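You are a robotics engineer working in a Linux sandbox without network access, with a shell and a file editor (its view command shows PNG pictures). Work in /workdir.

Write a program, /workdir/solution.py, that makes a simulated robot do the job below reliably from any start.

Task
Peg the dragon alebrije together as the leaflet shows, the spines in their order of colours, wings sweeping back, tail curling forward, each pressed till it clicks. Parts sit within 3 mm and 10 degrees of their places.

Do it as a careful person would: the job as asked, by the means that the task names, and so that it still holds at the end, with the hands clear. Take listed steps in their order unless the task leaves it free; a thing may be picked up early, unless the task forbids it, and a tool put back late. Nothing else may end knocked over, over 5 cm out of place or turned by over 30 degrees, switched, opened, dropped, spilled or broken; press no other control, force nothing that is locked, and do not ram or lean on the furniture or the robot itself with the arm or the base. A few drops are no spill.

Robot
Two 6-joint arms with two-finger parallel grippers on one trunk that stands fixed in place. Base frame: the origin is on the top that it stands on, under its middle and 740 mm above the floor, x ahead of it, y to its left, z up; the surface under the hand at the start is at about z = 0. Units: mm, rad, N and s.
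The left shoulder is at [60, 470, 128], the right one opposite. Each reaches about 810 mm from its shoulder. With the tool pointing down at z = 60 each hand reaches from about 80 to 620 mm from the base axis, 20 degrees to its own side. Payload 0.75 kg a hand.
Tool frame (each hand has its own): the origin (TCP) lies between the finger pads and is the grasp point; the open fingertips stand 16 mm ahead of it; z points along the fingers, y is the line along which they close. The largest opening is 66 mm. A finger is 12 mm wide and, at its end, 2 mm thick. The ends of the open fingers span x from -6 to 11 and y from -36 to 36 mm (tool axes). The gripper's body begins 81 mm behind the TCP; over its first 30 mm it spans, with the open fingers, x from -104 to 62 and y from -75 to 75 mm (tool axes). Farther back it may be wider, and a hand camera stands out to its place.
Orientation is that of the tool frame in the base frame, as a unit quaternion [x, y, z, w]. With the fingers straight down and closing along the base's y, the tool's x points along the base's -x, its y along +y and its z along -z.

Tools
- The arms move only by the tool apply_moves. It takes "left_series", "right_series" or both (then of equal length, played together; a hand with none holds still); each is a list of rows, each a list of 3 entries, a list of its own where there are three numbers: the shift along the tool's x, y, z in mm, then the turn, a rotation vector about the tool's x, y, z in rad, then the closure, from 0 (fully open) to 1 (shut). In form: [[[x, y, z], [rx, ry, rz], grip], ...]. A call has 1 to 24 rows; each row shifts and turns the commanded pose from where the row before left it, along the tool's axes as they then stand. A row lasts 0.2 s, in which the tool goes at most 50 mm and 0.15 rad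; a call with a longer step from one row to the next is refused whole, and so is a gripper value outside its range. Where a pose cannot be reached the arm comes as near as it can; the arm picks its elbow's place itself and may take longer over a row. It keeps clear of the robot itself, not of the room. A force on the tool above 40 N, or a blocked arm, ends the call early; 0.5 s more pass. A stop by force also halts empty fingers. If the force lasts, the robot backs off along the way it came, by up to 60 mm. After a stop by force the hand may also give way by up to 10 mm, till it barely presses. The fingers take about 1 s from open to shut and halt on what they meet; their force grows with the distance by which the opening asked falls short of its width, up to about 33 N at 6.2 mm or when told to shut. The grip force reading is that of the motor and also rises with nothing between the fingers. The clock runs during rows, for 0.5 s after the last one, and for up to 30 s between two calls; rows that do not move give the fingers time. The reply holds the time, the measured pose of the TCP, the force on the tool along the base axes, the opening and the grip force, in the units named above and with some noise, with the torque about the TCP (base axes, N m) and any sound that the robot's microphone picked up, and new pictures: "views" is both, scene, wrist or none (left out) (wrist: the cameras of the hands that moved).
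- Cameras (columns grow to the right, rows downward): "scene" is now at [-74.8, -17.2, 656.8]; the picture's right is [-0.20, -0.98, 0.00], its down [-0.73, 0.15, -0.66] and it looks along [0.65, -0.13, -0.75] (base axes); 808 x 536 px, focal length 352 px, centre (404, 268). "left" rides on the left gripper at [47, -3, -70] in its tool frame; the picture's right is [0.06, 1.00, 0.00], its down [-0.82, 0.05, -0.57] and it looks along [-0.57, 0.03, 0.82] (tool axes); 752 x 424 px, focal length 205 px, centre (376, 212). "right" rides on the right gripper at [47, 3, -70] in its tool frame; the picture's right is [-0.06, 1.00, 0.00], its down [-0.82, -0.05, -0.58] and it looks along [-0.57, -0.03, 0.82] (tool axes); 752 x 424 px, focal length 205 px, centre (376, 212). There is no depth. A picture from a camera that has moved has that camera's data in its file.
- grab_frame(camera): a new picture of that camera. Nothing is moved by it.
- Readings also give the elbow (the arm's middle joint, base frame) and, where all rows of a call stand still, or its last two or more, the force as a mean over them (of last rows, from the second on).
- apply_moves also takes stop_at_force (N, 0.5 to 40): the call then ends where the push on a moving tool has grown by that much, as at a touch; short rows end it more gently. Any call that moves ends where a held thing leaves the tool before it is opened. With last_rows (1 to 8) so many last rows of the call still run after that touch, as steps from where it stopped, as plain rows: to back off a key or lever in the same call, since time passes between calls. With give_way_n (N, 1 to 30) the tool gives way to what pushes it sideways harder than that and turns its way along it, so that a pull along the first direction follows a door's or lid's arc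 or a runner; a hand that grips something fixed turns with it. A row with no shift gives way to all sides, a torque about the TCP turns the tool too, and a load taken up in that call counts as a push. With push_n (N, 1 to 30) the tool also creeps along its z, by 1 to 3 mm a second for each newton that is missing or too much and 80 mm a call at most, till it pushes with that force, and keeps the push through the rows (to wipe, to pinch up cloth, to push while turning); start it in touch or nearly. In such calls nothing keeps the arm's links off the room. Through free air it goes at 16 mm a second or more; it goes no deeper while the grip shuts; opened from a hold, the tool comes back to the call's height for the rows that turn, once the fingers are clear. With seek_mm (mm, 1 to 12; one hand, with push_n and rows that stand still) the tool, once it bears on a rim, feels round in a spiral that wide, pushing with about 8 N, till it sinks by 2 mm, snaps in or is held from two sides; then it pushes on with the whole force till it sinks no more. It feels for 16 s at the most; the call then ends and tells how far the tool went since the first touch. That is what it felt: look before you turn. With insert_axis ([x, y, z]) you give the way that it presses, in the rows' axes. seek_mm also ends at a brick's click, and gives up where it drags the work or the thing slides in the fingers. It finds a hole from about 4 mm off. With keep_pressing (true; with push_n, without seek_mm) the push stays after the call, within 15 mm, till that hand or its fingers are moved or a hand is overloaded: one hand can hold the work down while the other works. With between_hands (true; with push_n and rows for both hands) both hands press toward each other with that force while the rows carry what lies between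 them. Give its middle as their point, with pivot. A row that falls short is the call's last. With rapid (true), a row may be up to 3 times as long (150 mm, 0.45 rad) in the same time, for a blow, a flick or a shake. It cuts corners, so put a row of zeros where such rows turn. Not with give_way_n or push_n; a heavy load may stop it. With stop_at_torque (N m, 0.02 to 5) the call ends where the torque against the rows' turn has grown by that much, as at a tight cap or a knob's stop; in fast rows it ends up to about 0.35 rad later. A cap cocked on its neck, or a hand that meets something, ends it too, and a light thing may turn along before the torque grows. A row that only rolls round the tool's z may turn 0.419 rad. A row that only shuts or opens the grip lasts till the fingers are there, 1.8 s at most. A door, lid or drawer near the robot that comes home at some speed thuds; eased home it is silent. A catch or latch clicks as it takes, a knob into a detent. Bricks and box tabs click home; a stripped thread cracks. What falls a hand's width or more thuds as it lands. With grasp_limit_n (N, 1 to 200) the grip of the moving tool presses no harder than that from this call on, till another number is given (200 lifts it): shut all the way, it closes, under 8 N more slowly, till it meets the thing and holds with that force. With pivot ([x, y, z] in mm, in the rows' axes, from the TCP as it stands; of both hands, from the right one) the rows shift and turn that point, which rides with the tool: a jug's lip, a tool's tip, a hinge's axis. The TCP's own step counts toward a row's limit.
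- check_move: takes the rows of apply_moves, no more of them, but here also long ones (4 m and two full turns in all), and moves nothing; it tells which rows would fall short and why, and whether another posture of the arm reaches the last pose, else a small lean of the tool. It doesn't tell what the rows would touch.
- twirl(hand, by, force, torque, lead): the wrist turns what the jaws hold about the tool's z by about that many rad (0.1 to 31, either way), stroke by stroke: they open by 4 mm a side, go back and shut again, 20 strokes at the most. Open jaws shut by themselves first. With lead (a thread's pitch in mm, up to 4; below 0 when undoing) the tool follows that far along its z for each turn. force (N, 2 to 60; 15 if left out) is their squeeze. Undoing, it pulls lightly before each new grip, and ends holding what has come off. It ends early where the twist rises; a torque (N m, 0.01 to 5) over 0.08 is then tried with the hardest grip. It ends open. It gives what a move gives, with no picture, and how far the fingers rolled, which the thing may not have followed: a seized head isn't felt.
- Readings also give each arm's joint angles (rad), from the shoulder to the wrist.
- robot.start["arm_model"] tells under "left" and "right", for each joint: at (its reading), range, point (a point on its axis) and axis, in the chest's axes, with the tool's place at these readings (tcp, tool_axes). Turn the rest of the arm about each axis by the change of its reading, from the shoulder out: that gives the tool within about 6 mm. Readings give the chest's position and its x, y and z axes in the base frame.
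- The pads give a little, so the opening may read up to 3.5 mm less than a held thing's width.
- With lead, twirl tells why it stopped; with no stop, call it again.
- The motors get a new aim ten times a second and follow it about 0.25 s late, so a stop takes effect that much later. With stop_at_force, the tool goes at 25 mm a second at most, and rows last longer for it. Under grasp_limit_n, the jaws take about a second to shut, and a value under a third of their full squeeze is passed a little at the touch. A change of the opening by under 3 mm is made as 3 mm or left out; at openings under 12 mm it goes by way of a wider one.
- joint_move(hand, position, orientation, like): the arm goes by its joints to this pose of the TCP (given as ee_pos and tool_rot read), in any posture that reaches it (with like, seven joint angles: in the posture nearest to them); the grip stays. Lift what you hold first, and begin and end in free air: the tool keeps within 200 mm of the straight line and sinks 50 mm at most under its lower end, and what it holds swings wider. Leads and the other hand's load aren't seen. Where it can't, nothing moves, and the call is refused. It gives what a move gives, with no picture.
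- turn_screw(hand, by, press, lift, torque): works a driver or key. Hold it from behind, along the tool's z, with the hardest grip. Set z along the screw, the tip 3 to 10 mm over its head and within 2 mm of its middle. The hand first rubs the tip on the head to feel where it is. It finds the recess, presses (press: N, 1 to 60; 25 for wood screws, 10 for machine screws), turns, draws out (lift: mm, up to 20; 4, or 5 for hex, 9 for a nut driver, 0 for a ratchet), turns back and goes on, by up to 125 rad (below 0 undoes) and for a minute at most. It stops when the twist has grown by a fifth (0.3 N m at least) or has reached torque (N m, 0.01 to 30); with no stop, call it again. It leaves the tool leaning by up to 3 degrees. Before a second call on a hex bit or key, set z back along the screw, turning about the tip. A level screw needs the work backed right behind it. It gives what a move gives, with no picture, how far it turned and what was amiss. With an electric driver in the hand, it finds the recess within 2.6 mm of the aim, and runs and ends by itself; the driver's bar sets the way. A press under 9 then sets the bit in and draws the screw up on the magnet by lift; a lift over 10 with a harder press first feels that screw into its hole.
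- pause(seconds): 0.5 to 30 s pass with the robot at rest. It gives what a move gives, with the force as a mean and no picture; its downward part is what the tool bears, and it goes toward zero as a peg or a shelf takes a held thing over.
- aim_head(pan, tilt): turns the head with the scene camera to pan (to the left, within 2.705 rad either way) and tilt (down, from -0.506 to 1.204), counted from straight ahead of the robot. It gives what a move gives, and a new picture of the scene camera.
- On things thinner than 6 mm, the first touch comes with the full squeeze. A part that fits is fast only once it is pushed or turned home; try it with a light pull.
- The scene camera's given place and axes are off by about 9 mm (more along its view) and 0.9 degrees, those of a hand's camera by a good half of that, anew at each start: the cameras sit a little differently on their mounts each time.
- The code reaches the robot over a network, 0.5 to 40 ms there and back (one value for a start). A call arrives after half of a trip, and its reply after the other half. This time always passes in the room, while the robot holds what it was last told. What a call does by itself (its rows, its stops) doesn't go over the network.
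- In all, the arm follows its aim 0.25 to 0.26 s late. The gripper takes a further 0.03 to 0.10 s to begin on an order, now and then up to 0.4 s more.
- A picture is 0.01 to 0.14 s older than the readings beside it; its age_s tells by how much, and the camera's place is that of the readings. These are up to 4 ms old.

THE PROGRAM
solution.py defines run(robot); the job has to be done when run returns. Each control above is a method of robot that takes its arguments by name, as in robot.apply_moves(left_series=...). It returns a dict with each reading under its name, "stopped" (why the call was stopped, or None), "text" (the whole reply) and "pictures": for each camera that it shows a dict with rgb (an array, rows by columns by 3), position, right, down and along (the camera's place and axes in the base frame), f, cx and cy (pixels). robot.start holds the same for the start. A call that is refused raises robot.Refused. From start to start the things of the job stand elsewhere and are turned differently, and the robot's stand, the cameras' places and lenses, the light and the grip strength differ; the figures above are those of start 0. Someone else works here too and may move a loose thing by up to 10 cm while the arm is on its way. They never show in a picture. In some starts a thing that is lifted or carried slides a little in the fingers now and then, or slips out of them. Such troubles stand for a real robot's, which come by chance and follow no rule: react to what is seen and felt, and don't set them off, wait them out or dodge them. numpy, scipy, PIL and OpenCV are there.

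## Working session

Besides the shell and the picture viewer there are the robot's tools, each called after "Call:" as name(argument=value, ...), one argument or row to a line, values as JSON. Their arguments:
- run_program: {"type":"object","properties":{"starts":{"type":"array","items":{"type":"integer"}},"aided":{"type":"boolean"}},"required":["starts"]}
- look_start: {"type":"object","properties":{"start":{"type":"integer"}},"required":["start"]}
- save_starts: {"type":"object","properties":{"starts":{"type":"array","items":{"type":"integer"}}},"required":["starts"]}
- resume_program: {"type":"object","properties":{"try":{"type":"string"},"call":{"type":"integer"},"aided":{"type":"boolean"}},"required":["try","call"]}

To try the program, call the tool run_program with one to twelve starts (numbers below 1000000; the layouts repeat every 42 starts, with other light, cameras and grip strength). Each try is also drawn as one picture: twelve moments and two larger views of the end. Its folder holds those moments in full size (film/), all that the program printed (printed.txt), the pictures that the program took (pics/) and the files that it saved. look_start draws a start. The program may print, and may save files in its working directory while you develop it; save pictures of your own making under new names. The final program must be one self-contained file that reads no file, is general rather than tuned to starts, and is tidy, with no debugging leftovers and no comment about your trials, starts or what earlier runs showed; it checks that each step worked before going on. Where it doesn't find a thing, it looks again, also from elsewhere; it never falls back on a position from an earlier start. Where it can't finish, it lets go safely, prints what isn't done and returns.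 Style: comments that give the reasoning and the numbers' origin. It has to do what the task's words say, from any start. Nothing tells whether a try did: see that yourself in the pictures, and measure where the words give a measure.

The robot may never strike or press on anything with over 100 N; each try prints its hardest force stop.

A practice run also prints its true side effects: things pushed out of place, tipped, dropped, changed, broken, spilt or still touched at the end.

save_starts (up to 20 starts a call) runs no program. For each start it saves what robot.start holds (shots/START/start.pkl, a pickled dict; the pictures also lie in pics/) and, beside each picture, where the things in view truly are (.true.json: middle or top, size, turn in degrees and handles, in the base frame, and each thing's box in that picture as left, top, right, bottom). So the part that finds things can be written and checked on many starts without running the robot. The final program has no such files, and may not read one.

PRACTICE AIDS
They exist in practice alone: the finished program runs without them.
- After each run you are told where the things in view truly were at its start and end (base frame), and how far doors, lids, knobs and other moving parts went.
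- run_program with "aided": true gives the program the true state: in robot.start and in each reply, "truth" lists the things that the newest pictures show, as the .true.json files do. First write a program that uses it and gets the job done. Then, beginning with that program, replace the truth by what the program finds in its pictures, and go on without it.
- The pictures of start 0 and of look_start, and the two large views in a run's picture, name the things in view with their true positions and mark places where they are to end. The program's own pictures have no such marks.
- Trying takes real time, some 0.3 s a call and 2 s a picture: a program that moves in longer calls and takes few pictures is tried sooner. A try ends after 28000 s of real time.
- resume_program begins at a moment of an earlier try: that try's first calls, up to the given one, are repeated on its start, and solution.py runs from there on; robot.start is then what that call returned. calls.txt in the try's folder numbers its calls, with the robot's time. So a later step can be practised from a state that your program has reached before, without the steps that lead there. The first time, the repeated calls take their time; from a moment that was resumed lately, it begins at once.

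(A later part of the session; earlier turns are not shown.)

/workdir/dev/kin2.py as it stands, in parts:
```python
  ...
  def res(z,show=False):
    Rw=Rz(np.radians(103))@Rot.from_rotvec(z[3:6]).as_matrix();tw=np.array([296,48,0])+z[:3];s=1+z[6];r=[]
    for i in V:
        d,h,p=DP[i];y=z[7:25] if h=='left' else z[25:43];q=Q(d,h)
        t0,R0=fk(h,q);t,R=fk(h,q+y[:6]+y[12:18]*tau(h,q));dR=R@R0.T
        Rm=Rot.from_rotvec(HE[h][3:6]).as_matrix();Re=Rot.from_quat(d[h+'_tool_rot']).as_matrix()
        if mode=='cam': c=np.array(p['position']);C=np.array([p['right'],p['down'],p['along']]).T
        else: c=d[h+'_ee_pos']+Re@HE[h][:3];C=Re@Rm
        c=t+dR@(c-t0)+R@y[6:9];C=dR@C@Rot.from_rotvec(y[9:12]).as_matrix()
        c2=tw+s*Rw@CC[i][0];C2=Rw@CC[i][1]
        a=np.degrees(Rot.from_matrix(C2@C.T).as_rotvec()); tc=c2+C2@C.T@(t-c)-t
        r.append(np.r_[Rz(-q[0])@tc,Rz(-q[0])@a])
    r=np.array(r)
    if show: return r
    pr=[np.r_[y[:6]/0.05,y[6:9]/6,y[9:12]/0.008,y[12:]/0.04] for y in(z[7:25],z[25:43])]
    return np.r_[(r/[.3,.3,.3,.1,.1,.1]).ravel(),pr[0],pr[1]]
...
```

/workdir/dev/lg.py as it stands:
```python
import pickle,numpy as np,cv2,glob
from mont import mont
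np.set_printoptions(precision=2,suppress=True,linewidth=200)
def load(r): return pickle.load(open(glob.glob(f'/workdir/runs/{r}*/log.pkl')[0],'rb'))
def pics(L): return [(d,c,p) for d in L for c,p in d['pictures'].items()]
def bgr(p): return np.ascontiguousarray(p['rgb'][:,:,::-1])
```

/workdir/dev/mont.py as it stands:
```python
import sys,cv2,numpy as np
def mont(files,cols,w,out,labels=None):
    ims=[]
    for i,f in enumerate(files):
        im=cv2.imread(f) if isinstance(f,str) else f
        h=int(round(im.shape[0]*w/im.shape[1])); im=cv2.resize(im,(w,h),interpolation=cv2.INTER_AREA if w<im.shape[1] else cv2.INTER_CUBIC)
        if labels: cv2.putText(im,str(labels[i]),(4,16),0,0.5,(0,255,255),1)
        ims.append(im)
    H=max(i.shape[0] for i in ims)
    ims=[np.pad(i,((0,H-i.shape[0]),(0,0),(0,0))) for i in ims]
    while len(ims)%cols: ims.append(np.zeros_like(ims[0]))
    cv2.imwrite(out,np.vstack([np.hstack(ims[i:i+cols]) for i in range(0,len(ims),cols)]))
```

```bash
mkdir -p /workdir/src; cd /workdir/src; cat > a_geom.py <<'E'
import cv2
import numpy as np
from scipy import ndimage
from scipy.optimize import least_squares, linear_sum_assignment
from scipy.spatial.transform import Rotation

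# ---------------------------------------------------------------------------
# Frames: 4 x 4 matrices, in mm and rad.
# ---------------------------------------------------------------------------


def frame(axes=np.eye(3), origin=(0, 0, 0)):
    T = np.eye(4)
    T[:3, :3], T[:3, 3] = axes, origin
    return T


def shift(x=0.0, y=0.0, z=0.0):
    return frame(origin=(x, y, z))


def turn(x=0.0, y=0.0, z=0.0):
    return frame(Rotation.from_rotvec([x, y, z]).as_matrix())


def from6(v):
    return shift(*v[:3]) @ turn(*v[3:6])


def to6(T):
    return np.r_[T[:3, 3], Rotation.from_matrix(T[:3, :3]).as_rotvec()]


def inv(T):
    return frame(T[:3, :3].T, -T[:3, :3].T @ T[:3, 3])


def carry(T, points):
    return np.asarray(points, float) @ T[:3, :3].T + T[:3, 3]


def on_table(x, y, yaw):
    return shift(x, y) @ turn(z=yaw)


def yaw_of(T):
    return np.arctan2(T[1, 0], T[0, 0])


def wrap(angle):
    return (angle + np.pi) % (2 * np.pi) - np.pi


def jacobian(function, x, step=1e-4):
    base = function(x)
    return base, np.array([function(x + step * e) - base for e in np.eye(len(x))]).T / step


DOWN = frame(np.diag([-1.0, 1.0, -1.0]))  # fingers down, hand camera on the -x side

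E
cat > b_vision.py <<'E'
# ---------------------------------------------------------------------------
# Pictures
# ---------------------------------------------------------------------------


class View:
    """A picture with the pinhole camera that took it (x right, y down, z ahead)."""

    def __init__(self, picture, pose, zoom=1.0):
        self.rgb = np.asarray(picture["rgb"], np.float32)[..., :3]
        self.pose = pose
        self.f = picture["f"] * zoom
        self.centre = np.array([picture["cx"], picture["cy"]]) - 0.5  # to pixel indices

    def project(self, points, T=np.eye(4)):
        p = carry(inv(self.pose) @ T, points)
        return self.f * p[..., :2] / np.maximum(p[..., 2:], 1.0) + self.centre

    def holds(self, uv, margin=2):
        size = np.array(self.rgb.shape[1::-1])
        return np.all((uv >= margin) & (uv < size - 1 - margin), axis=-1)

    def sample(self, uv, image=None):
        flat = np.asarray(uv, np.float32).reshape(-1, uv.shape[-2], 2)
        image = self.rgb if image is None else image
        out = cv2.remap(image, flat, None, cv2.INTER_LINEAR, borderMode=cv2.BORDER_REPLICATE)
        return out.reshape(uv.shape[:-1] + image.shape[2:])


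def camera_pose(picture):
    axes = np.array([picture["right"], picture["down"], picture["along"]], float).T
    return frame(Rotation.from_matrix(axes).as_matrix(), picture["position"])


def fit_pose(view, T, spread, points, uv, normals=None, noise=0.3, start=None):
    """Pose that brings model points onto their pixels, or onto the edges through them.

    T with its spread (6 standard deviations, in its own axes) is what is expected. Returns
    the pose, the information that the picture alone gives on it, and each point's miss in px.
    """
    def miss(v):
        d = view.project(points, T @ from6(v)) - uv
        return d if normals is None else np.sum(d * normals, axis=1, keepdims=True)

    v = np.zeros(6) if start is None else to6(inv(T) @ start)
    prior = np.diag(1 / np.asarray(spread, float) ** 2)
    for scale in (12, 8, 5, 3, 2, 2):  # a Cauchy weight that narrows as the fit closes in
        r, J = jacobian(lambda u: miss(u).ravel(), v)
        size = np.linalg.norm(r.reshape(len(points), -1), axis=1)
        w = np.repeat(1 / (noise ** 2 + (size / scale) ** 2), len(r) // len(points))
        information = J.T @ (w[:, None] * J)
        v = v - np.linalg.solve(information + prior, J.T @ (w * r) + prior @ v)
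    return T @ from6(v), information, np.linalg.norm(miss(v), axis=1)


def trace_edge(view, T, a, b, inside, reach, strength):
    """Follow the straight model edge a-b in the picture, at most reach px from its expected place.

    strength(inner colours, outer colours) rates a step from 0 to 1. The line with the best sum
    wins, so wood grain and parts standing in front of the edge do not mislead. Returns the
    model points, their pixels, the edge's normals and the mean rating along the line.
    """
    points = np.linspace(a, b, 60)
    uv = view.project(points, T)
    keep = view.holds(uv, 4) & (carry(inv(view.pose) @ T, points)[:, 2] > 15)
    length = np.linalg.norm(uv[keep][-1] - uv[keep][0]) if keep.sum() > 5 else 0
    if length < 6:
        return np.zeros((0, 3)), np.zeros((0, 2)), np.zeros((0, 2)), 0.0
    stride = max(1, int(2 * keep.sum() / length))
    points, uv = points[keep][::stride], uv[keep][::stride]
    along = (uv[-1] - uv[0]) / np.linalg.norm(uv[-1] - uv[0])
    normal = np.array([-along[1], along[0]])
    normal *= np.sign(normal @ (uv[0] - view.project(np.array(inside, float), T)))
    steps = np.arange(-2 * int(reach) - 8, 2 * int(reach) + 9)  # half pixels
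    colours = view.sample(uv[:, None] + 0.5 * steps[:, None] * normal)
    smooth = ndimage.uniform_filter1d(colours, 3, axis=1)
    rating = strength(smooth[:, :-8], smooth[:, 8:])[:, 4:-4]
    rating = rating * (0.8 + 0.2 * np.tanh(np.abs(smooth[:, 7:-9] - smooth[:, 9:-7]).sum(2) / 60))
    share = (uv - uv[0]) @ along / ((uv[-1] - uv[0]) @ along)
    ends = np.arange(rating.shape[1])
    pairs = np.array([(i, j) for i in ends for j in ends if abs(i - j) <= 4 + 0.25 * length])
    lines = np.rint(pairs[:, :1] * (1 - share) + pairs[:, 1:] * share).astype(int)
    rows = np.arange(len(uv))
    line = lines[np.argmax(rating[rows, lines].sum(1))]
    # The step lies where the colour is half way from the inner to the outer one.
    window = colours[rows[:, None], line[:, None] + 8 + np.arange(-5, 6)]
    inner, outer = window[:, :2].mean(1), window[:, -2:].mean(1)
    span = outer - inner
    mix = np.einsum("nkc,nc->nk", window - inner[:, None], span) / (np.sum(span ** 2, 1)[:, None] + 1e-6)
    offset = 0.5 * (steps[line + 8] + np.sum(0.5 - np.clip(mix[:, 1:-1], 0, 1), axis=1))
    good = rating[rows, line] > 0.35
    return (points[good], (uv + offset[:, None] * normal)[good], np.tile(normal, (good.sum(), 1)),
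            rating[rows, line].mean())


def brightness_step(inner, outer):
    return np.log((inner.sum(-1) + 20) / (outer.sum(-1) + 20))


# Outline of a finger in the tool frame, y counted outward from its gripping face: the tip's
# two inner corners, the end of the far edge, the tip's outer corner, the end of the outer edge.
# Triangulated from hand pictures; it agrees with the stated 12 mm width and 2 mm tip.
FINGER = np.array([[7.1, 0, 15.8], [-2.6, 0, 16], [-11.8, 0, -40], [7.1, 1.7, 15.8], [14, 7.9, -10]])
FINGER_EDGES = ((3, 4, 0.06, 0.9), (0, 1, 0.2, 0.8), (1, 2, 0.05, 0.85))


def finger_edges(opening):
    for side in (-1, 1):
        corners = (FINGER + [0, opening / 2 - 0.5, 0]) * [1, side, 1]
        for i, j, first, last in FINGER_EDGES:
            a, d = corners[i], corners[j] - corners[i]
            yield a + first * d, a + last * d, corners.mean(0)


def darker_inside(inner, outer):
    return np.clip(-brightness_step(inner, outer) / 0.6, 0, 1) * (inner.max(-1) < 110)


def find_fingers(shots):
    """Pose of the fingers in the tool frame that the camera data name, from (view, opening) pairs.

    The camera's stated place is off by up to about a centimetre, far more than a slot forgives.
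    """
    view, opening = shots[0]
    grey = cv2.GaussianBlur(view.rgb, (0, 0), 1.5)
    edges = list(finger_edges(opening))
    rim = np.concatenate([np.linspace(a, b, 8) for a, b, _ in edges])
    normals = []
    for a, b, inside in edges:
        p, q, c = view.project(np.array([a, b, inside]))
        n = np.array([p[1] - q[1], q[0] - p[0]]) / np.linalg.norm(q - p)
        normals += [4 * n * np.sign(n @ (p - c))] * 8
    axis = np.arange(-18, 18.1, 1.5)
    tries = np.stack(np.meshgrid(axis, axis, axis), -1).reshape(-1, 3)
    uv = view.project(rim + tries[:, None])
    rating = darker_inside(view.sample(uv - normals, grey), view.sample(uv + normals, grey))
    T = shift(*tries[np.argmax(rating.mean(1))])
    for reach in (8, 3):
        found = [trace_edge(v, T, a, b, c, reach, darker_inside) for v, w in shots for a, b, c in finger_edges(w)]
        points, uv, normals = (np.concatenate([f[k] for f in found]) for k in range(3))
        if len(points) < 40:
            return None
        T, _, miss = fit_pose(view, np.eye(4), [6, 6, 6, 0.004, 0.004, 0.004], points, uv, normals, 0.8, T)
    return T if np.mean(miss < 1) > 0.8 and np.mean([f[3] for f in found]) > 0.5 else None


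# ---------------------------------------------------------------------------
# The drying boards
# ---------------------------------------------------------------------------

BOARD = np.array([[-100, -60, 18], [100, -60, 18], [100, 60, 18], [-100, 60, 18]], float)


def yellowness(rgb):
    """About 0.045 higher on the pale boards than on the oak top, whatever the light and shade."""
    return np.log(rgb + 8) @ np.array([-0.62, 1.0, -0.38], np.float32)


def fit_board(view, T, spread, reach):
    """Pose of a board from the four edges of its top, or None where they are not seen."""
    inner = np.stack(np.meshgrid(np.linspace(-85, 85, 12), np.linspace(-48, 48, 8), [18]), -1).reshape(-1, 3)
    pose = T
    for reach in (reach, max(3, reach / 3), 3):
        uv = view.project(inner, pose)
        if view.holds(uv).sum() < 10:
            return None
        wood = np.median(yellowness(view.sample(uv[view.holds(uv)])))
        eye = carry(inv(pose), view.pose[:3, 3])
        found = []
        for a, b in zip(BOARD, np.roll(BOARD, -1, axis=0)):
            side_shows = (eye - a)[:2] @ (a + b)[:2] > 4 * np.linalg.norm((a + b)[:2])

            def strength(inner, outer):
                lighter = np.clip(brightness_step(inner, outer) / 0.2, -0.5, 1)
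                paler = np.clip((yellowness(inner) - yellowness(outer)) / 0.035, -0.5, 1)
                rating = lighter if side_shows else 0.6 * paler + 0.4 * lighter
                plain = (np.abs(yellowness(inner) - wood) < 0.035) & (np.abs(yellowness(outer) - wood) < 0.11)
                return rating * plain * (brightness_step(inner, outer) < 1.3)

            found.append(trace_edge(view, pose, a, b, (0, 0, 18), reach, strength))
        found = [f for f in found if f[3] > 0.15 and len(f[0]) > 6]
        if len(found) < 2:
            return None
        points, uv, normals = (np.concatenate([f[k] for f in found]) for k in range(3))
        pose, information, miss = fit_pose(view, T, spread, points, uv, normals, 0.6, pose)
    close = points[miss < 1]
    long_edges, ends = np.sum(np.abs(close[:, 1]) > 59.9), np.sum(np.abs(close[:, 0]) > 99.9)
    return (pose, information) if long_edges > 15 and ends > 8 and len(close) > 0.7 * len(points) else None


# ---------------------------------------------------------------------------
# The dragon's body: origin on the table under its middle, x toward the tail.
# All figures are triangulated from hand pictures and scaled to its 321 x 124 mm.
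# ---------------------------------------------------------------------------

SLOTS = np.array([[-38 + 24.5 * k, 0, z] for k, z in enumerate([84.6, 87.2, 87.8, 87.7, 86.8, 85.0, 82.4])]
                 + [[-122, -13.5, 118.9], [-122, 13.5, 118.9], [-86, -20, 122.4], [-86, 20, 122.4],
                    [140, 0, 77.7], [-13.5, -29, 83.7], [-13.5, 29, 83.7]])
# Cross sections: x, half width, height of the ridge. The neck lies between -69 and -58.
SECTIONS = np.array([
    [-160, 12, 104.3], [-143, 21, 111.7], [-122, 29, 119.6], [-90, 33, 124.2], [-76, 32, 122.8],
    [-69, 28, 120.9], [-58, 24, 81.8], [-38, 34, 85.0], [-12, 41, 87.5], [25, 43.5, 88.0],
    [60, 41, 86.9], [90, 36, 84.6], [120, 29, 81.0], [145, 20, 76.9], [158, 13, 72.7]])


def upper_side(x, y):
    """Points of the dragon's upper side, and whether they lie on its well-measured middle part."""
    width, ridge = (np.interp(x, SECTIONS[:, 0], SECTIONS[:, k]) for k in (1, 2))
    u = np.minimum(np.abs(y) / width, 1)
    z = ridge - width * (np.where(x < -63, 0.05, 0.11) * u ** 2 + 0.3 * u ** 6)
    return np.stack([x, y, z], -1), (u < 0.86) & (np.abs(x) < 157) & ((x < -70) | (x > -56))


def find_slots(view):
    """Centres of black blobs with a cream ring round them."""
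    low, high, grey = view.rgb.min(2), view.rgb.max(2), view.rgb.mean(2)
    cream = cv2.dilate(cv2.GaussianBlur(low, (0, 0), 0.8), np.ones((15, 15), np.uint8))
    dark = (grey < 0.5 * cream) & (high - low < 0.3 * cream) & (cream > 70)
    _, labels, boxes, _ = cv2.connectedComponentsWithStats(dark.astype(np.uint8), connectivity=4)
    square, centres = np.ones((3, 3), np.uint8), []
    for label, (x, y, w, h, area) in enumerate(boxes):
        if label == 0 or not 8 <= area <= 1500 or not view.holds(np.array([[x, y], [x + w, y + h]]), 4).all():
            continue
        box = np.s_[y - 4:y + h + 4, x - 4:x + w + 4]
        blob = (labels[box] == label).astype(np.uint8)
        grown = cv2.dilate(blob, square)
        ring = cv2.dilate(grown, square) > grown
        level = np.median(cream[box][blob > 0])
        if np.mean(low[box][ring] > 0.68 * level) < 0.8 or np.percentile(grey[box][blob > 0], 25) > 0.35 * level:
            continue
        light, black = np.median(grey[box][ring]), np.percentile(grey[box][blob > 0], 40)
        weight = np.maximum(np.clip((light - grey[box]) / (light - black), 0, 1) * grown, cv2.erode(blob, square))
        centres.append(np.array(ndimage.center_of_mass(weight))[::-1] + [x - 4, y - 4])
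    return np.array(centres).reshape(-1, 2)


def fit_slots(view, T, spread):
    """Pose of the bare dragon from the pattern of its slots, with the pairs that it rests on."""
    seen = find_slots(view)
    if len(seen) < 8:
        return None

    def pair(uv, limit):
        distance = np.linalg.norm(uv[:, None] - seen, axis=2)
        near = distance.min(1) < limit
        return near, seen[distance.argmin(1)[near]]

    tries = [T @ on_table(x, y, a) for x in range(-32, 33, 4) for y in range(-32, 33, 4)
             for a in np.radians(range(-12, 13, 3))]
    uv = np.array([view.project(SLOTS, t) for t in tries])
    rating = np.exp(-(np.linalg.norm(uv[:, :, None] - seen, axis=3).min(2) / 7) ** 2).sum(1)
    best = None
    for index in np.argsort(-rating)[:8]:
        pose = tries[index]
        for limit in (11, 7, 4):
            near, pixels = pair(view.project(SLOTS, pose), limit)
            if near.sum() < 6:
                break
            pose, information, miss = fit_pose(view, T, spread, SLOTS[near], pixels, None, 0.3, pose)
        else:
            count = np.sum(miss < 1)
            if count >= 9 and (best is None or count > best[0]):
                best = count, pose, information, SLOTS[near][miss < 1], pixels[miss < 1]
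    return best and best[1:]


class Paint:
    """The dragon's painted pattern as seen from above, learnt while its slots are still empty.

    Later pictures show few free slots; the pattern still gives the whole pose, and it does
    not repeat, so one slot is never taken for its neighbour.
    """
    CELL = 0.7  # mm, about what a pixel of a hand camera covers at work

    def __init__(self):
        self.points, self.valid = upper_side(*self.grid(0))
        self.colour = np.zeros(self.points.shape, np.float32)
        self.weight = np.zeros(self.valid.shape, np.float32)

    def grid(self, border):
        return np.meshgrid(self.CELL * np.arange(-230 - border, 231 + border),
                           self.CELL * np.arange(-60 - border, 61 + border))

    def learn(self, view, T):
        uv = view.project(self.points, T)
        ray = carry(inv(T), view.pose[:3, 3]) - self.points
        steep = np.clip(ray[..., 2] / np.linalg.norm(ray, axis=2), 0, 1)
        black = cv2.morphologyEx((view.rgb.max(2) < 85).astype(np.uint8), cv2.MORPH_OPEN, np.ones((5, 5)))
        _, labels, boxes, _ = cv2.connectedComponentsWithStats(black)
        fingers = cv2.dilate(black * (boxes[labels, 4] > 2000).astype(np.uint8), np.ones((9, 9)))
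        weight = view.holds(uv) * (view.sample(uv, fingers) == 0) * steep ** 10 * (steep > 0.6)
        self.colour += view.sample(uv) * weight[..., None]
        self.weight += weight

    def match(self, view, T, reach):
        """Patches of the pattern, and the pixels where they show within reach mm of pose T."""
        half, border = 10, int(reach / self.CELL) + 1
        pattern = self.colour / (self.weight[..., None] + 1e-9)
        x, y = self.grid(border)
        # The step down at the neck would tear the picture apart, so head and back are unrolled separately.
        unrolled = []
        for low, high in ((-157, -70), (-56, 157)):
            surface = upper_side(np.clip(x, low, high), y)[0]
            surface[..., 0] = x
            uv = view.project(surface, T)
            unrolled.append((uv, view.sample(uv), view.holds(uv, 14)))
        usable = ndimage.uniform_filter((self.valid & (self.weight > 1e-3)).astype(float), 2 * half + 1) > 0.9
        points, pixels = [], []
        for i in range(half, usable.shape[0] - half, 9):
            for j in range(half, usable.shape[1] - half, 9):
                uv, image, shown = unrolled[int(self.points[i, j, 0] > -63)]
                patch = pattern[i - half:i + half + 1, j - half:j + half + 1]
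                if not usable[i, j] or not shown[i + border, j + border] or patch.std((0, 1)).max() < 25:
                    continue
                size = half + 2 * border + 1
                score = cv2.matchTemplate(image[i - half:i + size, j - half:j + size], patch, cv2.TM_CCOEFF_NORMED)
                r, c = np.unravel_index(np.argmax(score), score.shape)
                if score[r, c] < 0.8 or not (0 < r < 2 * border and 0 < c < 2 * border):
                    continue
                peak = [k + 0.5 * (s[0] - s[2]) / (s[0] - 2 * s[1] + s[2] - 1e-9)
                        for k, s in ((i + r, score[r - 1:r + 2, c]), (j + c, score[r, c - 1:c + 2]))]
                points.append(self.points[i, j])
                pixels.append([ndimage.map_coordinates(uv[..., k], np.array(peak)[:, None], order=1)[0] for k in (0, 1)])
        return np.array(points).reshape(-1, 3), np.array(pixels).reshape(-1, 2)

    def fit(self, view, T, spread, reach):
        pose = T
        for reach in (reach, 4, 2):
            points, pixels = self.match(view, pose, reach)
            if len(points) < 10:
                return None
            if reach > 4:  # start from the shift that most patches agree on
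                moved = pixels - view.project(points, pose)
                agree = np.linalg.norm(moved[:, None] - moved, axis=2) < 0.5 * reach
                chosen = agree[np.argmax(agree.sum(1))]
                points, pixels = points[chosen], pixels[chosen]
            pose, information, miss = fit_pose(view, T, spread, points, pixels, None, 0.6, pose)
        return (pose, information) if np.sum(miss < 1.2) >= max(12, 0.6 * len(miss)) else None


E
cd ../dev; cat > core.py <<'E'
exec(''.join(open('/workdir/src/'+f).read() for f in('a_geom.py','b_vision.py')))
import pickle,time
from mont import mont
from lg import load,pics,bgr
def readpose(d,h): return frame(Rotation.from_quat(d[h+'_tool_rot']).as_matrix(),d[h+'_ee_pos'])
def d6(T): v=to6(T); v[3:]=np.degrees(v[3:]); return v
E
cat > t1.py <<'E'
from core import *
R=[];t=time.time()
for s in range(60):
    d=pickle.load(open(f'../shots/{s}/start.pkl','rb'))
    for h in('left','right'):
        p=d['pictures'][h];T=find_fingers([(View(p,inv(readpose(d,h))@camera_pose(p)),d[h+'_grip_width'])])
        if T is None: print('fail',s,h)
        else: R.append(d6(T))
        if s==6: print(h,d6(T))
print(np.mean(R,0),np.std(R,0),time.time()-t)
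L=load('006');P=pics(L);T0=on_table(296,48,np.radians(103))
cor={'left':shift(12.8,-3.9,-5.3),'right':shift(4.4,1,1.3)}
def V(i):
    d,h,p=P[i];T=readpose(d,h);return View(p,T@cor[h]@inv(T)@camera_pose(p),0.9913 if h=='left' else 1)
pa=Paint();sp=[20,20,10,.05,.05,.1]
for i in(13,17,43,47):
    r=fit_slots(V(i),T0,sp);print(i,r and (d6(inv(T0)@r[0]),len(r[2])))
    if r: pa.learn(V(i),r[0])
cv2.imwrite('../tmp/a.png',(pa.colour/(pa.weight[...,None]+1e-9))[...,::-1])
for i in list(range(0,24,2))+list(range(30,51,2)):
    v=V(i);a=fit_slots(v,T0,sp);t=time.time();b=pa.fit(v,T0,sp,15);t=time.time()-t
    print(i,a is not None,b is not None,d6(inv(a[0])@b[0]) if a and b else '',round(t,2))
for i in list(range(24,30))+list(range(51,55)):
    B=on_table(314,351,np.radians(-87)) if i<30 else on_table(161.7,-283.8,np.radians(-55))
    r=fit_board(V(i),B,sp,25);print(i,r and (d6(inv(B)@r[0]),np.sqrt(np.diag(np.linalg.inv(r[1]+1e-9*np.eye(6))))*[1,1,1,57,57,57]))
E
python3 t1.py
```

```text
left [-11.66   3.89   5.25  -0.59  -0.58  -0.16]
right [-2.39 -1.19 -1.86  0.32 -0.29  0.03]
fail 42 right
[ 1.88 -0.06 -0.59  0.02  0.21 -0.06] [4.62 2.76 5.77 0.45 0.47 0.47] 13.157783508300781
13 (array([ 0.04,  6.7 ,  0.82,  1.36,  0.45, -1.52]), 14)
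17 (array([-0.16,  7.51,  0.52,  1.8 ,  0.47, -1.42]), 14)
43 (array([ 7.32, -0.94,  3.44, -0.57, -1.39, -0.24]), 9)
47 (array([ 9.02,  1.16,  3.73, -0.11, -1.73, -0.26]), 10)
0 True True [-0.17  0.06 -0.05  0.03  0.14  0.07] 0.79
2 False True  0.77
4 False True  0.73
6 False True  0.73
8 True True [ 0.04  0.28  0.02  0.2  -0.   -0.07] 0.73
10 False True  0.56
12 True True [-0.25  0.01  0.16  0.03  0.26  0.07] 0.57
14 True True [-0.11  0.14 -0.09  0.05  0.01 -0.03] 0.75
16 True True [-0.1  -0.02 -0.09  0.04  0.02  0.  ] 0.77
18 True True [-0.03 -0.29  0.02 -0.18  0.1  -0.03] 0.64
20 True True [-0.21  0.3  -0.11  0.16  0.23  0.06] 0.67
22 True True [ 0.05 -0.3  -0.08 -0.06 -0.15  0.15] 0.67
30 True True [ 0.04  0.13 -0.04  0.05 -0.01 -0.01] 0.68
32 False True  0.26
34 True True [-0.04 -0.02  0.01  0.03  0.02 -0.01] 0.73
36 False True  0.7
38 True True [ 0.31  0.06 -0.16  0.05 -0.06 -0.01] 0.73
40 False True  0.71
42 True True [ 0.14  0.1   0.15  0.06 -0.15 -0.03] 0.42
44 True True [-0.04 -0.02  0.02  0.01  0.04 -0.02] 0.74
46 True True [-0.07 -0.02  0.14  0.01  0.06 -0.01] 0.72
48 True True [-0.02 -0.06 -0.02  0.03 -0.   -0.01] 0.73
50 False True  0.7
24 (array([ 4.69, -2.95,  0.16, -0.7 , -1.18, -1.26]), array([0.04, 0.06, 0.14, 0.23, 0.12, 0.04]))
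25 (array([ 2.14,  8.13,  4.77,  2.01, -1.23, -0.28]), array([0.14, 0.07, 0.09, 0.1 , 0.06, 0.06]))
26 (array([ 4.76, -3.23, -0.2 , -0.9 , -1.2 , -1.33]), array([0.16, 0.07, 0.11, 0.14, 0.26, 0.05]))
27 (array([-7.01, -3.8 , -4.91, -1.33,  1.3 , -0.33]), array([0.15, 0.18, 0.11, 0.08, 0.14, 0.18]))
28 (array([ 4.71, -3.09, -0.5 , -0.89, -1.52, -1.29]), array([0.04, 0.06, 0.14, 0.24, 0.12, 0.04]))
29 (array([ 4.44, -2.45,  0.16, -0.82, -1.78, -1.2 ]), array([0.17, 0.07, 0.11, 0.15, 0.3 , 0.06]))
51 (array([-7.63,  2.97,  0.44,  0.98,  1.26, -0.96]), array([0.05, 0.09, 0.3 , 0.34, 0.24, 0.06]))
52 (array([-7.96, -1.77, -5.  , -0.02,  1.73, -0.68]), array([0.18, 0.11, 0.16, 0.14, 0.07, 0.09]))
53 (array([-8.83,  3.27,  1.13,  0.48,  1.74, -0.91]), array([0.06, 0.09, 0.27, 0.44, 0.23, 0.07]))
54 (array([-8.13,  2.18,  0.32,  0.93,  0.68, -0.87]), array([0.14, 0.1 , 0.2 , 0.23, 0.32, 0.07]))[ WARN:0@14.220] global loadsave.cpp:1063 imwrite_ Unsupported depth image for selected encoder is fallbacked to CV_8U.
```

```bash
cd /workdir/src; cat > c_rig.py <<'E'
# ---------------------------------------------------------------------------
# The arms, and what is learnt about their errors
# ---------------------------------------------------------------------------


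class Arm:
    """One arm. Its "read" poses are those of the motors; "true" ones are corrected by the cameras."""

    def __init__(self, rig, name, first):
        start = rig.robot.start
        model = start["arm_model"][name]
        points = np.array(model["point"], float)
        self.rig, self.name = rig, name
        self.side = 1 if name == "left" else -1
        self.errors = slice(first, first + 12)  # in the filter: six joint offsets, then the camera's mount
        self.shoulder = points[1] + start["chest position"]
        self.upper, self.fore = np.linalg.norm(points[3] - points[1]), np.linalg.norm(points[5] - points[3])
        self.hand = np.linalg.norm(model["tcp"] - points[5])
        upper = points[3] - points[1]
        self.crank = np.arctan2(upper @ np.cross(model["axis"][1], [0, 0, 1]), upper[2]) - model["at"][1]
        self.take(start)
        self.command, self.grip = self.read, 0.0
        self.mount = inv(self.read) @ camera_pose(start["pictures"][name])
        self.fingers = inv(self.mount)  # in the camera's frame
        self.zoom = 1.0

    def take(self, reply):
        axes = Rotation.from_quat(reply[self.name + "_tool_rot"]).as_matrix()
        self.read = frame(axes, reply[self.name + "_ee_pos"])
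        self.opening = reply[self.name + "_grip_width"]
        self.force = np.array(reply.get(self.name + "_mean force", reply[self.name + "_force"]), float)

    def forward(self, q):
        T = shift(*self.shoulder) @ turn(z=q[0]) @ turn(y=q[1] + self.crank) @ shift(z=self.upper)
        T = T @ turn(y=q[2] - self.crank) @ shift(z=self.fore)
        return T @ turn(z=q[3]) @ turn(y=q[4]) @ turn(z=q[5]) @ shift(z=self.hand)

    def joints(self, T):
        """Elbow-up joint angles for a pose; beyond reach, those of the stretched arm."""
        wrist = carry(T, [0, 0, -self.hand]) - self.shoulder
        bend = (wrist @ wrist - self.upper ** 2 - self.fore ** 2) / (2 * self.upper * self.fore)
        bend = np.arccos(np.clip(bend, -1, 1))
        lean = (np.arctan2(np.hypot(*wrist[:2]), wrist[2])
                - np.arctan2(self.fore * np.sin(bend), self.upper + self.fore * np.cos(bend)))
        azimuth = np.arctan2(wrist[1], wrist[0])
        M = (turn(z=azimuth) @ turn(y=lean + bend))[:3, :3].T @ T[:3, :3]
        return np.array([azimuth, lean - self.crank, bend + self.crank, np.arctan2(M[1, 2], M[0, 2]),
                         np.arccos(np.clip(M[2, 2], -1, 1)), np.arctan2(M[2, 1], -M[2, 0])])

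    def slack(self, T):
        """Least room (rad) to a joint's limit, the stretched elbow or the straight wrist."""
        q = self.joints(T)
        return min(q[1] + 1.8, 1.22 - q[1], q[2] - 0.4, 3.1 - q[2], 2.0 - abs(q[3]),
                   q[4] - 0.15, 2.199 - q[4], 3.05 - abs(q[5]))

    def camera(self, read=None, state=None):
        read = self.read if read is None else read
        error = (self.rig.state if state is None else state)[self.errors]
        q = self.joints(read)
        return self.forward(q + error[:6]) @ inv(self.forward(q)) @ read @ self.mount @ from6(error[6:])

    def tool(self, read=None):
        return self.camera(read) @ self.fingers

    def reading_for(self, target):
        read = target
        for _ in range(3):
            read = read @ inv(self.tool(read)) @ target
        return read

    def view(self, picture):
        return View(picture, self.camera(), self.zoom)

    def rows(self, goals, stride=30.0, swing=0.13):
        """Rows along straight lines through read poses; the wrist turns the way that its joints allow."""
        rows, here = [], self.command
        for goal in goals:
            start, q0, q1 = here, self.joints(here), self.joints(goal)
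            way = goal[:3, 3] - start[:3, 3]
            direct = np.linalg.norm(to6(inv(start) @ goal)[3:])
            by_joints = max(direct, abs(q1[5] - q0[5])) > 0.6

            def between(share):
                if by_joints:
                    return frame(self.forward(q0 + share * (q1 - q0))[:3, :3], start[:3, 3] + share * way)
                return start @ from6(share * to6(inv(start) @ goal))

            probe = [between(s) for s in np.linspace(0, 1, 9)]
            turning = 8 * max(np.linalg.norm(to6(inv(a) @ b)[3:]) for a, b in zip(probe, probe[1:]))
            count = int(max(np.linalg.norm(way) / stride, turning / swing)) + 1
            for k in range(1, count + 1):
                step = to6(inv(here) @ between(k / count))
                rows.append([step[:3].tolist(), step[3:].tolist(), self.grip])
                here = here @ from6(step)
        return rows

    def still(self, count):
        return [[[0, 0, 0], [0, 0, 0], self.grip] for _ in range(count)]

    def play(self, rows, look=False, **options):
        """Send rows, 24 to a call. After a stop, the command is taken to be where the tool is."""
        for k in range(0, len(rows), 24):
            views = "wrist" if look and k + 24 >= len(rows) else "none"
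            reply = self.rig.call("apply_moves", views=views, **{self.name + "_series": rows[k:k + 24]}, **options)
            for row in rows[k:k + 24]:
                self.command = self.command @ from6(row[0] + row[1])
            if reply["stopped"]:
                self.command = self.read
                break
        return reply

    def move(self, *targets, stride=30.0, rest=0, **options):
        return self.play(self.rows([self.reading_for(t) for t in targets], stride) + self.still(rest), **options)

    def open_to(self, width, **options):
        self.grip = float(np.clip(1 - width / 66, 0, 1))
        return self.play(self.still(2), **options)

    def look(self):
        return self.view(self.rig.call("grab_frame", camera=self.name)["pictures"][self.name])


class Rig:
    """The robot, with a Kalman filter over its errors and the places of the things on the table."""
    SCENE = slice(24, 30)
    THINGS = {"dragon": slice(30, 33), "left board": slice(33, 36), "right board": slice(36, 39)}

    def __init__(self, robot):
        self.robot = robot
        self.state = np.zeros(39)
        # The stated errors: a few degrees over the joints, half a degree and some mm in a camera's mount.
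        arm = [0.015, 0.015, 0.015, 0.03, 0.03, 0.04] + [7] * 3 + [0.007] * 3
        self.covariance = np.diag(np.array(arm * 2 + [9] * 3 + [0.016] * 3 + [30, 30, 0.2] * 3, float) ** 2)
        self.left, self.right = self.arms = Arm(self, "left", 0), Arm(self, "right", 12)

    def call(self, name, **arguments):
        reply = getattr(self.robot, name)(**arguments)
        for arm in self.arms:
            if arm.name + "_ee_pos" in reply:
                arm.take(reply)
        return reply

    def place(self, thing):
        return on_table(*self.state[self.THINGS[thing]])

    def forget(self, thing, T=None):
        """Treat a thing as moved, to T if that is given."""
        part = self.THINGS[thing]
        if T is not None:
            self.state[part] = T[0, 3], T[1, 3], yaw_of(T)
        self.covariance[part, :] = self.covariance[:, part] = 0
        self.covariance[part, part] = np.diag([30.0, 30.0, 0.2]) ** 2

    def update(self, camera, thing, seen, information):
        """Take in a thing's pose as seen in a camera's frame; camera(state) is that camera's pose.

        Returns False where it fits no flat place on the table, as when the thing is tilted.
        """
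        part = self.THINGS[thing]

        def miss(x):
            return to6(inv(camera(x[:39]) @ from6(x[39:]) @ seen) @ on_table(*x[part]))

        # A single camera pose scatters by about 0.3 mm and 0.1 degrees round the model.
        scatter = np.diag([0.4] * 3 + [0.0025] * 3) ** 2
        own = np.linalg.inv(information + np.diag([1e-3] * 3 + [10.0] * 3))
        for moved in (False, True):
            if moved:
                self.forget(thing, camera(self.state) @ seen)
            x = self.state
            for _ in range(2):
                r, J = jacobian(miss, np.r_[x, np.zeros(6)])
                H = J[:, :39]
                r = r + H @ (self.state - x)
                S = H @ self.covariance @ H.T + J[:, 39:] @ scatter @ J[:, 39:].T + own
                gain = self.covariance @ H.T @ np.linalg.inv(S)
                x = self.state - gain @ r
            if r @ np.linalg.solve(S, r) < 25:  # chi-square of 6 values, passed once in 3000
                self.state, self.covariance = x, self.covariance - gain @ S @ gain.T
                return True
        return False

    def spread(self, camera, thing):
        """Standard deviations of a thing's expected pose before a camera, allowing for a small push."""
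        part, T = self.THINGS[thing], inv(camera(self.state)) @ self.place(thing)
        _, J = jacobian(lambda x: to6(inv(camera(x) @ T) @ on_table(*x[part])), self.state)
        return np.sqrt(np.diag(J @ self.covariance @ J.T) + np.array([8, 8, 0.7, 0.004, 0.004, 0.05]) ** 2)


E
cat > ../dev/dbg.py <<'E'

# ---- development aids (not in the final file) ----
import pickle as _pk, traceback as _tb
np.set_printoptions(precision=2,suppress=True,linewidth=220)
_LOG=[];_TXT=open('dbg.txt','w');_ST={'t':0,'n':0}
def dbg(*a): print(f"[{_ST['n']} {_ST['t']:.0f}]",*a,file=_TXT,flush=True)
def d6(T): v=to6(T); v[3:]=np.degrees(v[3:]); return v
_call=Rig.call
def _logged(self,name,**kw):
    rep=_call(self,name,**kw);_ST['t']=rep.get('time',_ST['t']);_ST['n']+=name not in('grab_frame','check_move')
    d={k:v for k,v in rep.items() if k!='pictures'};d.update(call=name,n=_ST['n'],kw={k:v for k,v in kw.items() if 'series' not in k})
    d['pictures']={c:{**p,'rgb':cv2.imencode('.png',np.asarray(p['rgb']))[1]} for c,p in rep.get('pictures',{}).items()}
    d['cam']={a.name:a.camera() for a in self.arms};d['tool']={a.name:a.tool() for a in self.arms};d['zoom']={a.name:a.zoom for a in self.arms};d['state']=self.state.copy()
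    _LOG.append(d)
    extra=[l for l in rep['text'].split('\n') if not l.startswith(('time','left_','right_','left j','right j','chest','head','taken'))]
    if extra or rep.get('stopped'): dbg('REPLY',rep.get('stopped'),extra)
    if d['pictures']: dbg('PIC',sum(len(e['pictures']) for e in _LOG)-1,*d['pictures'])
    _ST['rig']=self
    return rep
Rig.call=_logged
_run=run
def run(robot):
    try: _run(robot)
    except Exception: dbg(_tb.format_exc()); print(_tb.format_exc()[-600:])
    finally: _pk.dump(_LOG,open('log.pkl','wb'))
E
cat > ../dev/e_common.py <<'E'
def aim(point,yaw,pitch=0.0,distance=170.0,above=0.3):
    T=turn(z=yaw)@DOWN@turn(y=pitch);a=0.61-above
    return shift(*(np.array(point)-carry(T,np.array([47,0,-70.])+distance*np.array([-np.sin(a),0,np.cos(a)]))))@T
def observe(rig,arm,thing,paint=None,view=None,reach=15):
    view=view or arm.look();cam=lambda x:arm.camera(state=x);sp=rig.spread(cam,thing);T=rig.place(thing)
    r=(paint.fit(view,T,sp,reach) if paint else fit_slots(view,T,sp)) if thing=='dragon' else fit_board(view,T,sp,reach*1.5)
    if r is None: dbg('not seen',thing);return None
    Z=inv(view.pose)@r[0];ok=rig.update(cam,thing,Z,r[1]);dbg(arm.name,thing,'innov',d6(inv(T)@r[0]),ok,'->',rig.state[rig.THINGS[thing]]*[1,1,57.3])
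    return arm.camera()@Z
def focal(view,T,pts,uv):
    f0=view.f
    def res(z): view.f=f0*(1+z[6]);return np.r_[(view.project(pts,T@from6(z))-uv).ravel()/0.1,z[6]/0.012]
    r=least_squares(res,np.zeros(7),x_scale='jac');view.f=f0
    return r.x[6],np.sqrt(np.linalg.inv(r.jac.T@r.jac)[6,6])
def setup(robot):
    rig=Rig(robot);TT=robot.start['truth'];g=lambda n:[t for t in TT if t['name']==n][0]
    t=g('dragon body');rig.forget('dragon',on_table(*t['centre'][:2],np.radians(t['yaw'])))
    t=g('purple spine');rig.forget('left board',on_table(*t['centre'][:2],np.radians(t['yaw']))@shift(0,-30))
    t=g('green tail');rig.forget('right board',on_table(*t['centre'][:2],np.radians(t['yaw']))@shift(-67.3,-30))
    paint=Paint()
    for arm in rig.arms: arm.move(shift(260,arm.side*330,250)@DOWN)
    for arm in rig.arms:
        D=rig.place('dragon');ya=yaw_of(D);ya=wrap(ya+np.pi/2) if abs(wrap(ya+np.pi/2))<np.pi/2 else wrap(ya-np.pi/2)
        raw=[];fs=[]
        for k,(s,dy,pitch,dist) in enumerate(((-20,0,0,180),(-20,-0.5*arm.side,-0.35,200))):
            arm.move(aim(carry(D,[s,0,100]),ya+dy,pitch,dist),rest=1)
            pic=rig.call('grab_frame',camera=arm.name)['pictures'][arm.name];v=arm.view(pic);r=fit_slots(v,rig.place('dragon'),[20,20,12,.06,.06,.1])
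            if r:
                f=focal(v,r[0],r[2],r[3]);dbg('focal',f,len(r[2]))
                if k==0: arm.zoom*=1+f[0];v=arm.view(pic)
                T=observe(rig,arm,'dragon',view=v);paint.learn(arm.view(pic),T)
        B=rig.place(arm.name+' board');shots=[]
        for dy,pitch,w in((0,0,66),(np.pi/2,0,40),(np.pi/2,-0.5,66)):
            arm.grip=1-w/66;arm.move(aim(carry(B,[0,0,18]),yaw_of(B)+dy,pitch,255 if arm.side<0 else 200),rest=1)
            pic=rig.call('grab_frame',camera=arm.name)['pictures'][arm.name];shots.append((View(pic,arm.mount,arm.zoom),arm.opening))
            observe(rig,arm,arm.name+' board',view=arm.view(pic))
        F=find_fingers(shots);arm.fingers=inv(arm.mount)@F;dbg('fingers',d6(F),'cal',np.degrees(rig.state[arm.errors][:6]),d6(arm.mount@from6(rig.state[arm.errors][6:])@arm.fingers))
    return rig,paint
def settle(arm,target,point=(0,0,0),tol=0.5,n=6,tag=''):
    arm.move(target)
    for k in range(n):
        T=arm.tool();e=carry(target,point)-carry(T,point);r=to6(target@inv(T))[3:]
        dbg('  settle',tag,e,np.degrees(r),arm.force)
        if np.linalg.norm(e[:2])<tol and abs(e[2])<2*tol: break
        p=carry(arm.command,point);arm.play(arm.rows([shift(*(p+e))@turn(*(0.5*r))@shift(*-p)@arm.command]))
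E
cat > ../dev/e1.py <<'E'
def run(robot):
    rig,paint=setup(robot);L,R=rig.arms
    R.move(shift(230,-200,230)@turn(z=np.pi/2)@DOWN)
    B=rig.place('left board');G=turn(z=0)@DOWN@shift(-2.5,0,0);G=shift(z=24)@G   # fingers in the part's frame
    L.open_to(30);part=B@shift(25,-30,18)
    L.move(part@shift(z=60)@G,rest=1);B=observe(rig,L,'left board');part=B@shift(25,-30,18)
    settle(L,part@shift(z=12)@G);B=observe(rig,L,'left board');part=B@shift(25,-30,18)
    a=L.command;L.play(L.rows([shift(*(carry(part@G,[0,0,0])-L.tool()[:3,3]))@a]));dbg('at',d6(inv(part@G)@L.tool()))
    L.open_to(0);dbg('closed',L.opening,L.force);B=observe(rig,L,'left board');held=inv(L.tool())@B@shift(25,-30,18);dbg('held',d6(held@G))
    for k in range(8): L.play(L.rows([shift(z=4)@L.command]));dbg('lift',L.tool()[:3,3],L.force,L.opening)
    observe(rig,L,'left board');L.move(shift(z=120)@L.tool())
    # show it to the right camera
    R.move(shift(200,-10,215)@turn(z=np.pi/2)@DOWN@turn(y=-0.9),rest=1)
    for ya in(0,-0.8,-1.57): L.move(shift(200,110,215)@turn(z=ya)@DOWN,rest=2);R.look()
    L.look();dbg('held in',d6(held))
    R.move(shift(230,-200,230)@turn(z=np.pi/2)@DOWN)
    D=rig.place('dragon');flip=turn(z=np.pi)
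    tgt=lambda h:D@shift(*SLOTS[6])@shift(z=h)@flip@inv(held)
    L.move(tgt(50),rest=1);D=observe(rig,L,'dragon',paint)
    tip=carry(held,[0,0,-14])
    settle(L,tgt(22),tip);D=observe(rig,L,'dragon',paint)
    for k in range(16):
        T=L.tool();p=carry(inv(D@shift(*SLOTS[6])),carry(T,tip));dbg('tip',p,L.force,L.opening)
        e=D[:3,:3]@[-p[0],-p[1],0] if p[2]>0 else np.zeros(3)
        L.play(L.rows([shift(e[0],e[1],-2.5)@L.command]))
        if k%3==2: D=observe(rig,L,'dragon',paint)
    L.open_to(30);L.move(shift(z=60)@L.tool());observe(rig,L,'dragon',paint)
E
cat > ../dev/mk.sh <<'E'
#!/bin/bash
# mk.sh exp.py : experiment build
cd /workdir; cat src/a_geom.py src/b_vision.py src/c_rig.py "$@" dev/dbg.py > solution.py; python3 -m py_compile solution.py
E
chmod +x ../dev/mk.sh; ../dev/mk.sh dev/e_common.py dev/e1.py
cd ../dev; python3 - <<'E'
import re
s=open('lg.py').read()
s=s.replace("def pics(L): return [(d,c,p) for d in L for c,p in d['pictures'].items()]","""class Pic(dict):
    def __getitem__(s,k):
        v=dict.__getitem__(s,k)
        return cv2.imdecode(v,1) if k=='rgb' and v.ndim<3 else v
def pics(L): return [(d,c,Pic(p)) for d in L for c,p in d['pictures'].items()]""")
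open('lg.py','w').write(s)
E
cat > sh.py <<'E'
# sh.py run cols width crop(x0,y0,x1,y1|-) ids...
from lg import *
import sys
P=pics(load(sys.argv[1]));ids=[int(a) for a in sys.argv[5:]]
c=None if sys.argv[4]=='-' else [int(a) for a in sys.argv[4].split(',')]
mont([bgr(P[i][2])[c[1]:c[3],c[0]:c[2]] if c else bgr(P[i][2]) for i in ids],int(sys.argv[2]),int(sys.argv[3]),'/workdir/tmp/m.png',ids)
E
```

```text
(no output)
```

Call:
run_program(
  starts=[6],
  aided=true,
)

```text
start 6: the program ran to its end; ended at 34 s after 22 calls; force stops 0; side effects: none; picture: runs/008_start6/film.png
truly, at the start (base frame, mm): dragon body middle [296.0, 48.0, 62.0], turned 103.0 degrees; red spine middle [341.0, 402.0, 28.0], turned -87.0 degrees; orange spine middle [283.0, 374.0, 31.0], turned -87.0 degrees; yellow spine middle [347.0, 302.0, 34.0], turned -87.0 degrees; green spine middle [288.0, 274.0, 35.0], turned -87.0 degrees; blue spine middle [280.0, 424.0, 34.0], turned -87.0 degrees; purple spine middle [344.0, 352.0, 31.0], turned -87.0 degrees; pink spine middle [285.0, 324.0, 28.0], turned -87.0 degrees; white horn middle [147.0, -324.0, 34.0], turned -55.0 degrees; yellow ear middle [91.0, -242.0, 39.0], turned -55.0 degrees; orange wing middle [142.0, -246.0, 56.0], turned -55.0 degrees; white horn middle [176.0, -365.0, 34.0], turned -55.0 degrees; yellow ear middle [119.0, -283.0, 39.0], turned -55.0 degrees; orange wing middle [175.0, -223.0, 56.0], turned -55.0 degrees; green tail middle [225.0, -322.0, 63.0], turned -55.0 degrees; spine drying board middle [314.0, 351.0, 9.0], turned -87.0 degrees
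truly, at the end (base frame, mm): dragon body middle [296.0, 48.0, 62.0], turned 103.0 degrees; red spine middle [341.0, 402.0, 28.0], turned -87.0 degrees; orange spine middle [283.0, 374.0, 31.0], turned -87.0 degrees; yellow spine middle [347.0, 302.0, 34.0], turned -87.0 degrees; green spine middle [288.0, 274.0, 35.0], turned -87.0 degrees; blue spine middle [280.0, 424.0, 34.0], turned -87.0 degrees; purple spine middle [344.0, 352.0, 31.0], turned -87.0 degrees; pink spine middle [285.0, 324.0, 28.0], turned -87.0 degrees; white horn middle [147.0, -324.0, 34.0], turned -55.0 degrees; yellow ear middle [91.0, -242.0, 39.0], turned -55.0 degrees; orange wing middle [142.0, -246.0, 56.0], turned -55.0 degrees; white horn middle [176.0, -365.0, 34.0], turned -55.0 degrees; yellow ear middle [119.0, -283.0, 39.0], turned -55.0 degrees; orange wing middle [175.0, -223.0, 56.0], turned -55.0 degrees; green tail middle [225.0, -322.0, 63.0], turned -55.0 degrees; spine drying board middle [314.0, 351.0, 9.0], turned -87.0 degrees
  File "solution.py", line 684, in run
    try: _run(robot)
         ~~~~^^^^^^^
  File "solution.py", line 636, in run
    rig,paint=setup(robot);L,R=rig.arms
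              ~~~~~^^^^^^^
  File "solution.py", line 626, in setup
    F=find_fingers(shots);arm.fingers=inv(arm.mount)@F;dbg('fingers',d6(F),'cal',np.degrees(rig.state[arm.errors][:6]),d6(arm.mount@from6(rig.state[arm.errors][6:])@arm.fingers))
                                      ~~~~~~~~~~~~~~^~
ValueError: matmul: Input operand 1 does not have enough dimensions (has 0, gufunc core with signature (n?,k),(k,m?)->(n?,m?) requires 1)
```

```bash
cd /workdir/runs; cat 008*/dbg.txt | cut -c1-220
```

```text
[3 7] PIC 0 left
[3 7] focal (np.float64(-0.0011127668666978364), np.float64(0.004103766933389724)) 14
[3 7] left dragon innov [ 4.34 -7.24 -6.14  1.85  0.35 -1.77] True -> [311.27  58.97 101.49]
[4 9] PIC 1 left
[4 9] focal (np.float64(0.0006052352921264462), np.float64(0.008818635194342483)) 10
[4 9] left dragon innov [-7.27 -1.24  4.66 -0.11 -0.48  0.1 ] True -> [297.91  50.69 103.14]
[5 12] PIC 2 left
[5 12] left left board innov [-3.44 -0.66 -0.9  -0.03 -0.23 -0.09] True -> [315.17 354.78 -86.91]
[6 16] PIC 3 left
[6 16] left left board innov [ 1.27 -0.76 -0.33 -0.07  0.17 -0.07] True -> [315.33 353.48 -86.86]
[7 18] PIC 4 left
[7 18] left left board innov [ 0.43 -0.96  0.16 -0.09 -0.06  0.01] True -> [314.67 353.46 -86.9 ]
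[7 18] fingers [-11.49   3.86   5.1   -0.79  -0.85  -0.31] cal [-0.19  0.07  0.06  1.6  -0.1  -1.99] [ 2.74 -0.25 -1.81 -0.75 -1.03 -0.39]
[8 21] REPLY None ['right hand out of reach, approached as far as the arm can: row 13 (row 13: the arm is stretched; short by 16.0 mm and 0.017 rad)']
[8 21] PIC 5 right
[8 21] focal (np.float64(-9.168273228519514e-05), np.float64(0.006028416358498767)) 14
[8 21] right dragon innov [ 6.11 -3.67  5.38 -0.49 -1.6  -0.54] True -> [297.17  50.56 103.26]
[9 24] PIC 6 right
[9 24] focal (np.float64(-0.000551227179130724), np.float64(0.002958785553472895)) 14
[9 24] right dragon innov [ 0.7   1.99  1.   -0.01 -0.09  0.23] True -> [294.73  48.99 103.06]
[10 28] PIC 7 right
[10 28] right right board innov [ 0.33 -2.63 -2.08 -0.22  0.12 -0.47] True -> [ 160.82 -283.73  -55.48]
[11 32] PIC 8 right
[11 32] right right board innov [-1.33  0.09  0.12  0.02 -0.02 -0.08] True -> [ 160.08 -283.31  -55.55]
[12 34] PIC 9 right
[12 34] right right board innov [-4.45 -0.58  0.81 -0.12  0.68 -0.2 ] True -> [ 157.58 -283.42  -55.39]
[12 34] Traceback (most recent call last):
  File "solution.py", line 684, in run
    try: _run(robot)
         ~~~~^^^^^^^
  File "solution.py", line 636, in run
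    rig,paint=setup(robot);L,R=rig.arms
              ~~~~~^^^^^^^
  File "solution.py", line 626, in setup
    F=find_fingers(shots);arm.fingers=inv(arm.mount)@F;dbg('fingers',d6(F),'cal',np.degrees(rig.state[arm.errors][:6]),d6(arm.mount@from6(rig.state[arm.errors][6:])@arm.fingers))
                                      ~~~~~~~~~~~~~~^~
ValueError: matmul: Input operand 1 does not have enough dimensions (has 0, gufunc core with signature (n?,k),(k,m?)->(n?,m?) requires 1)
```

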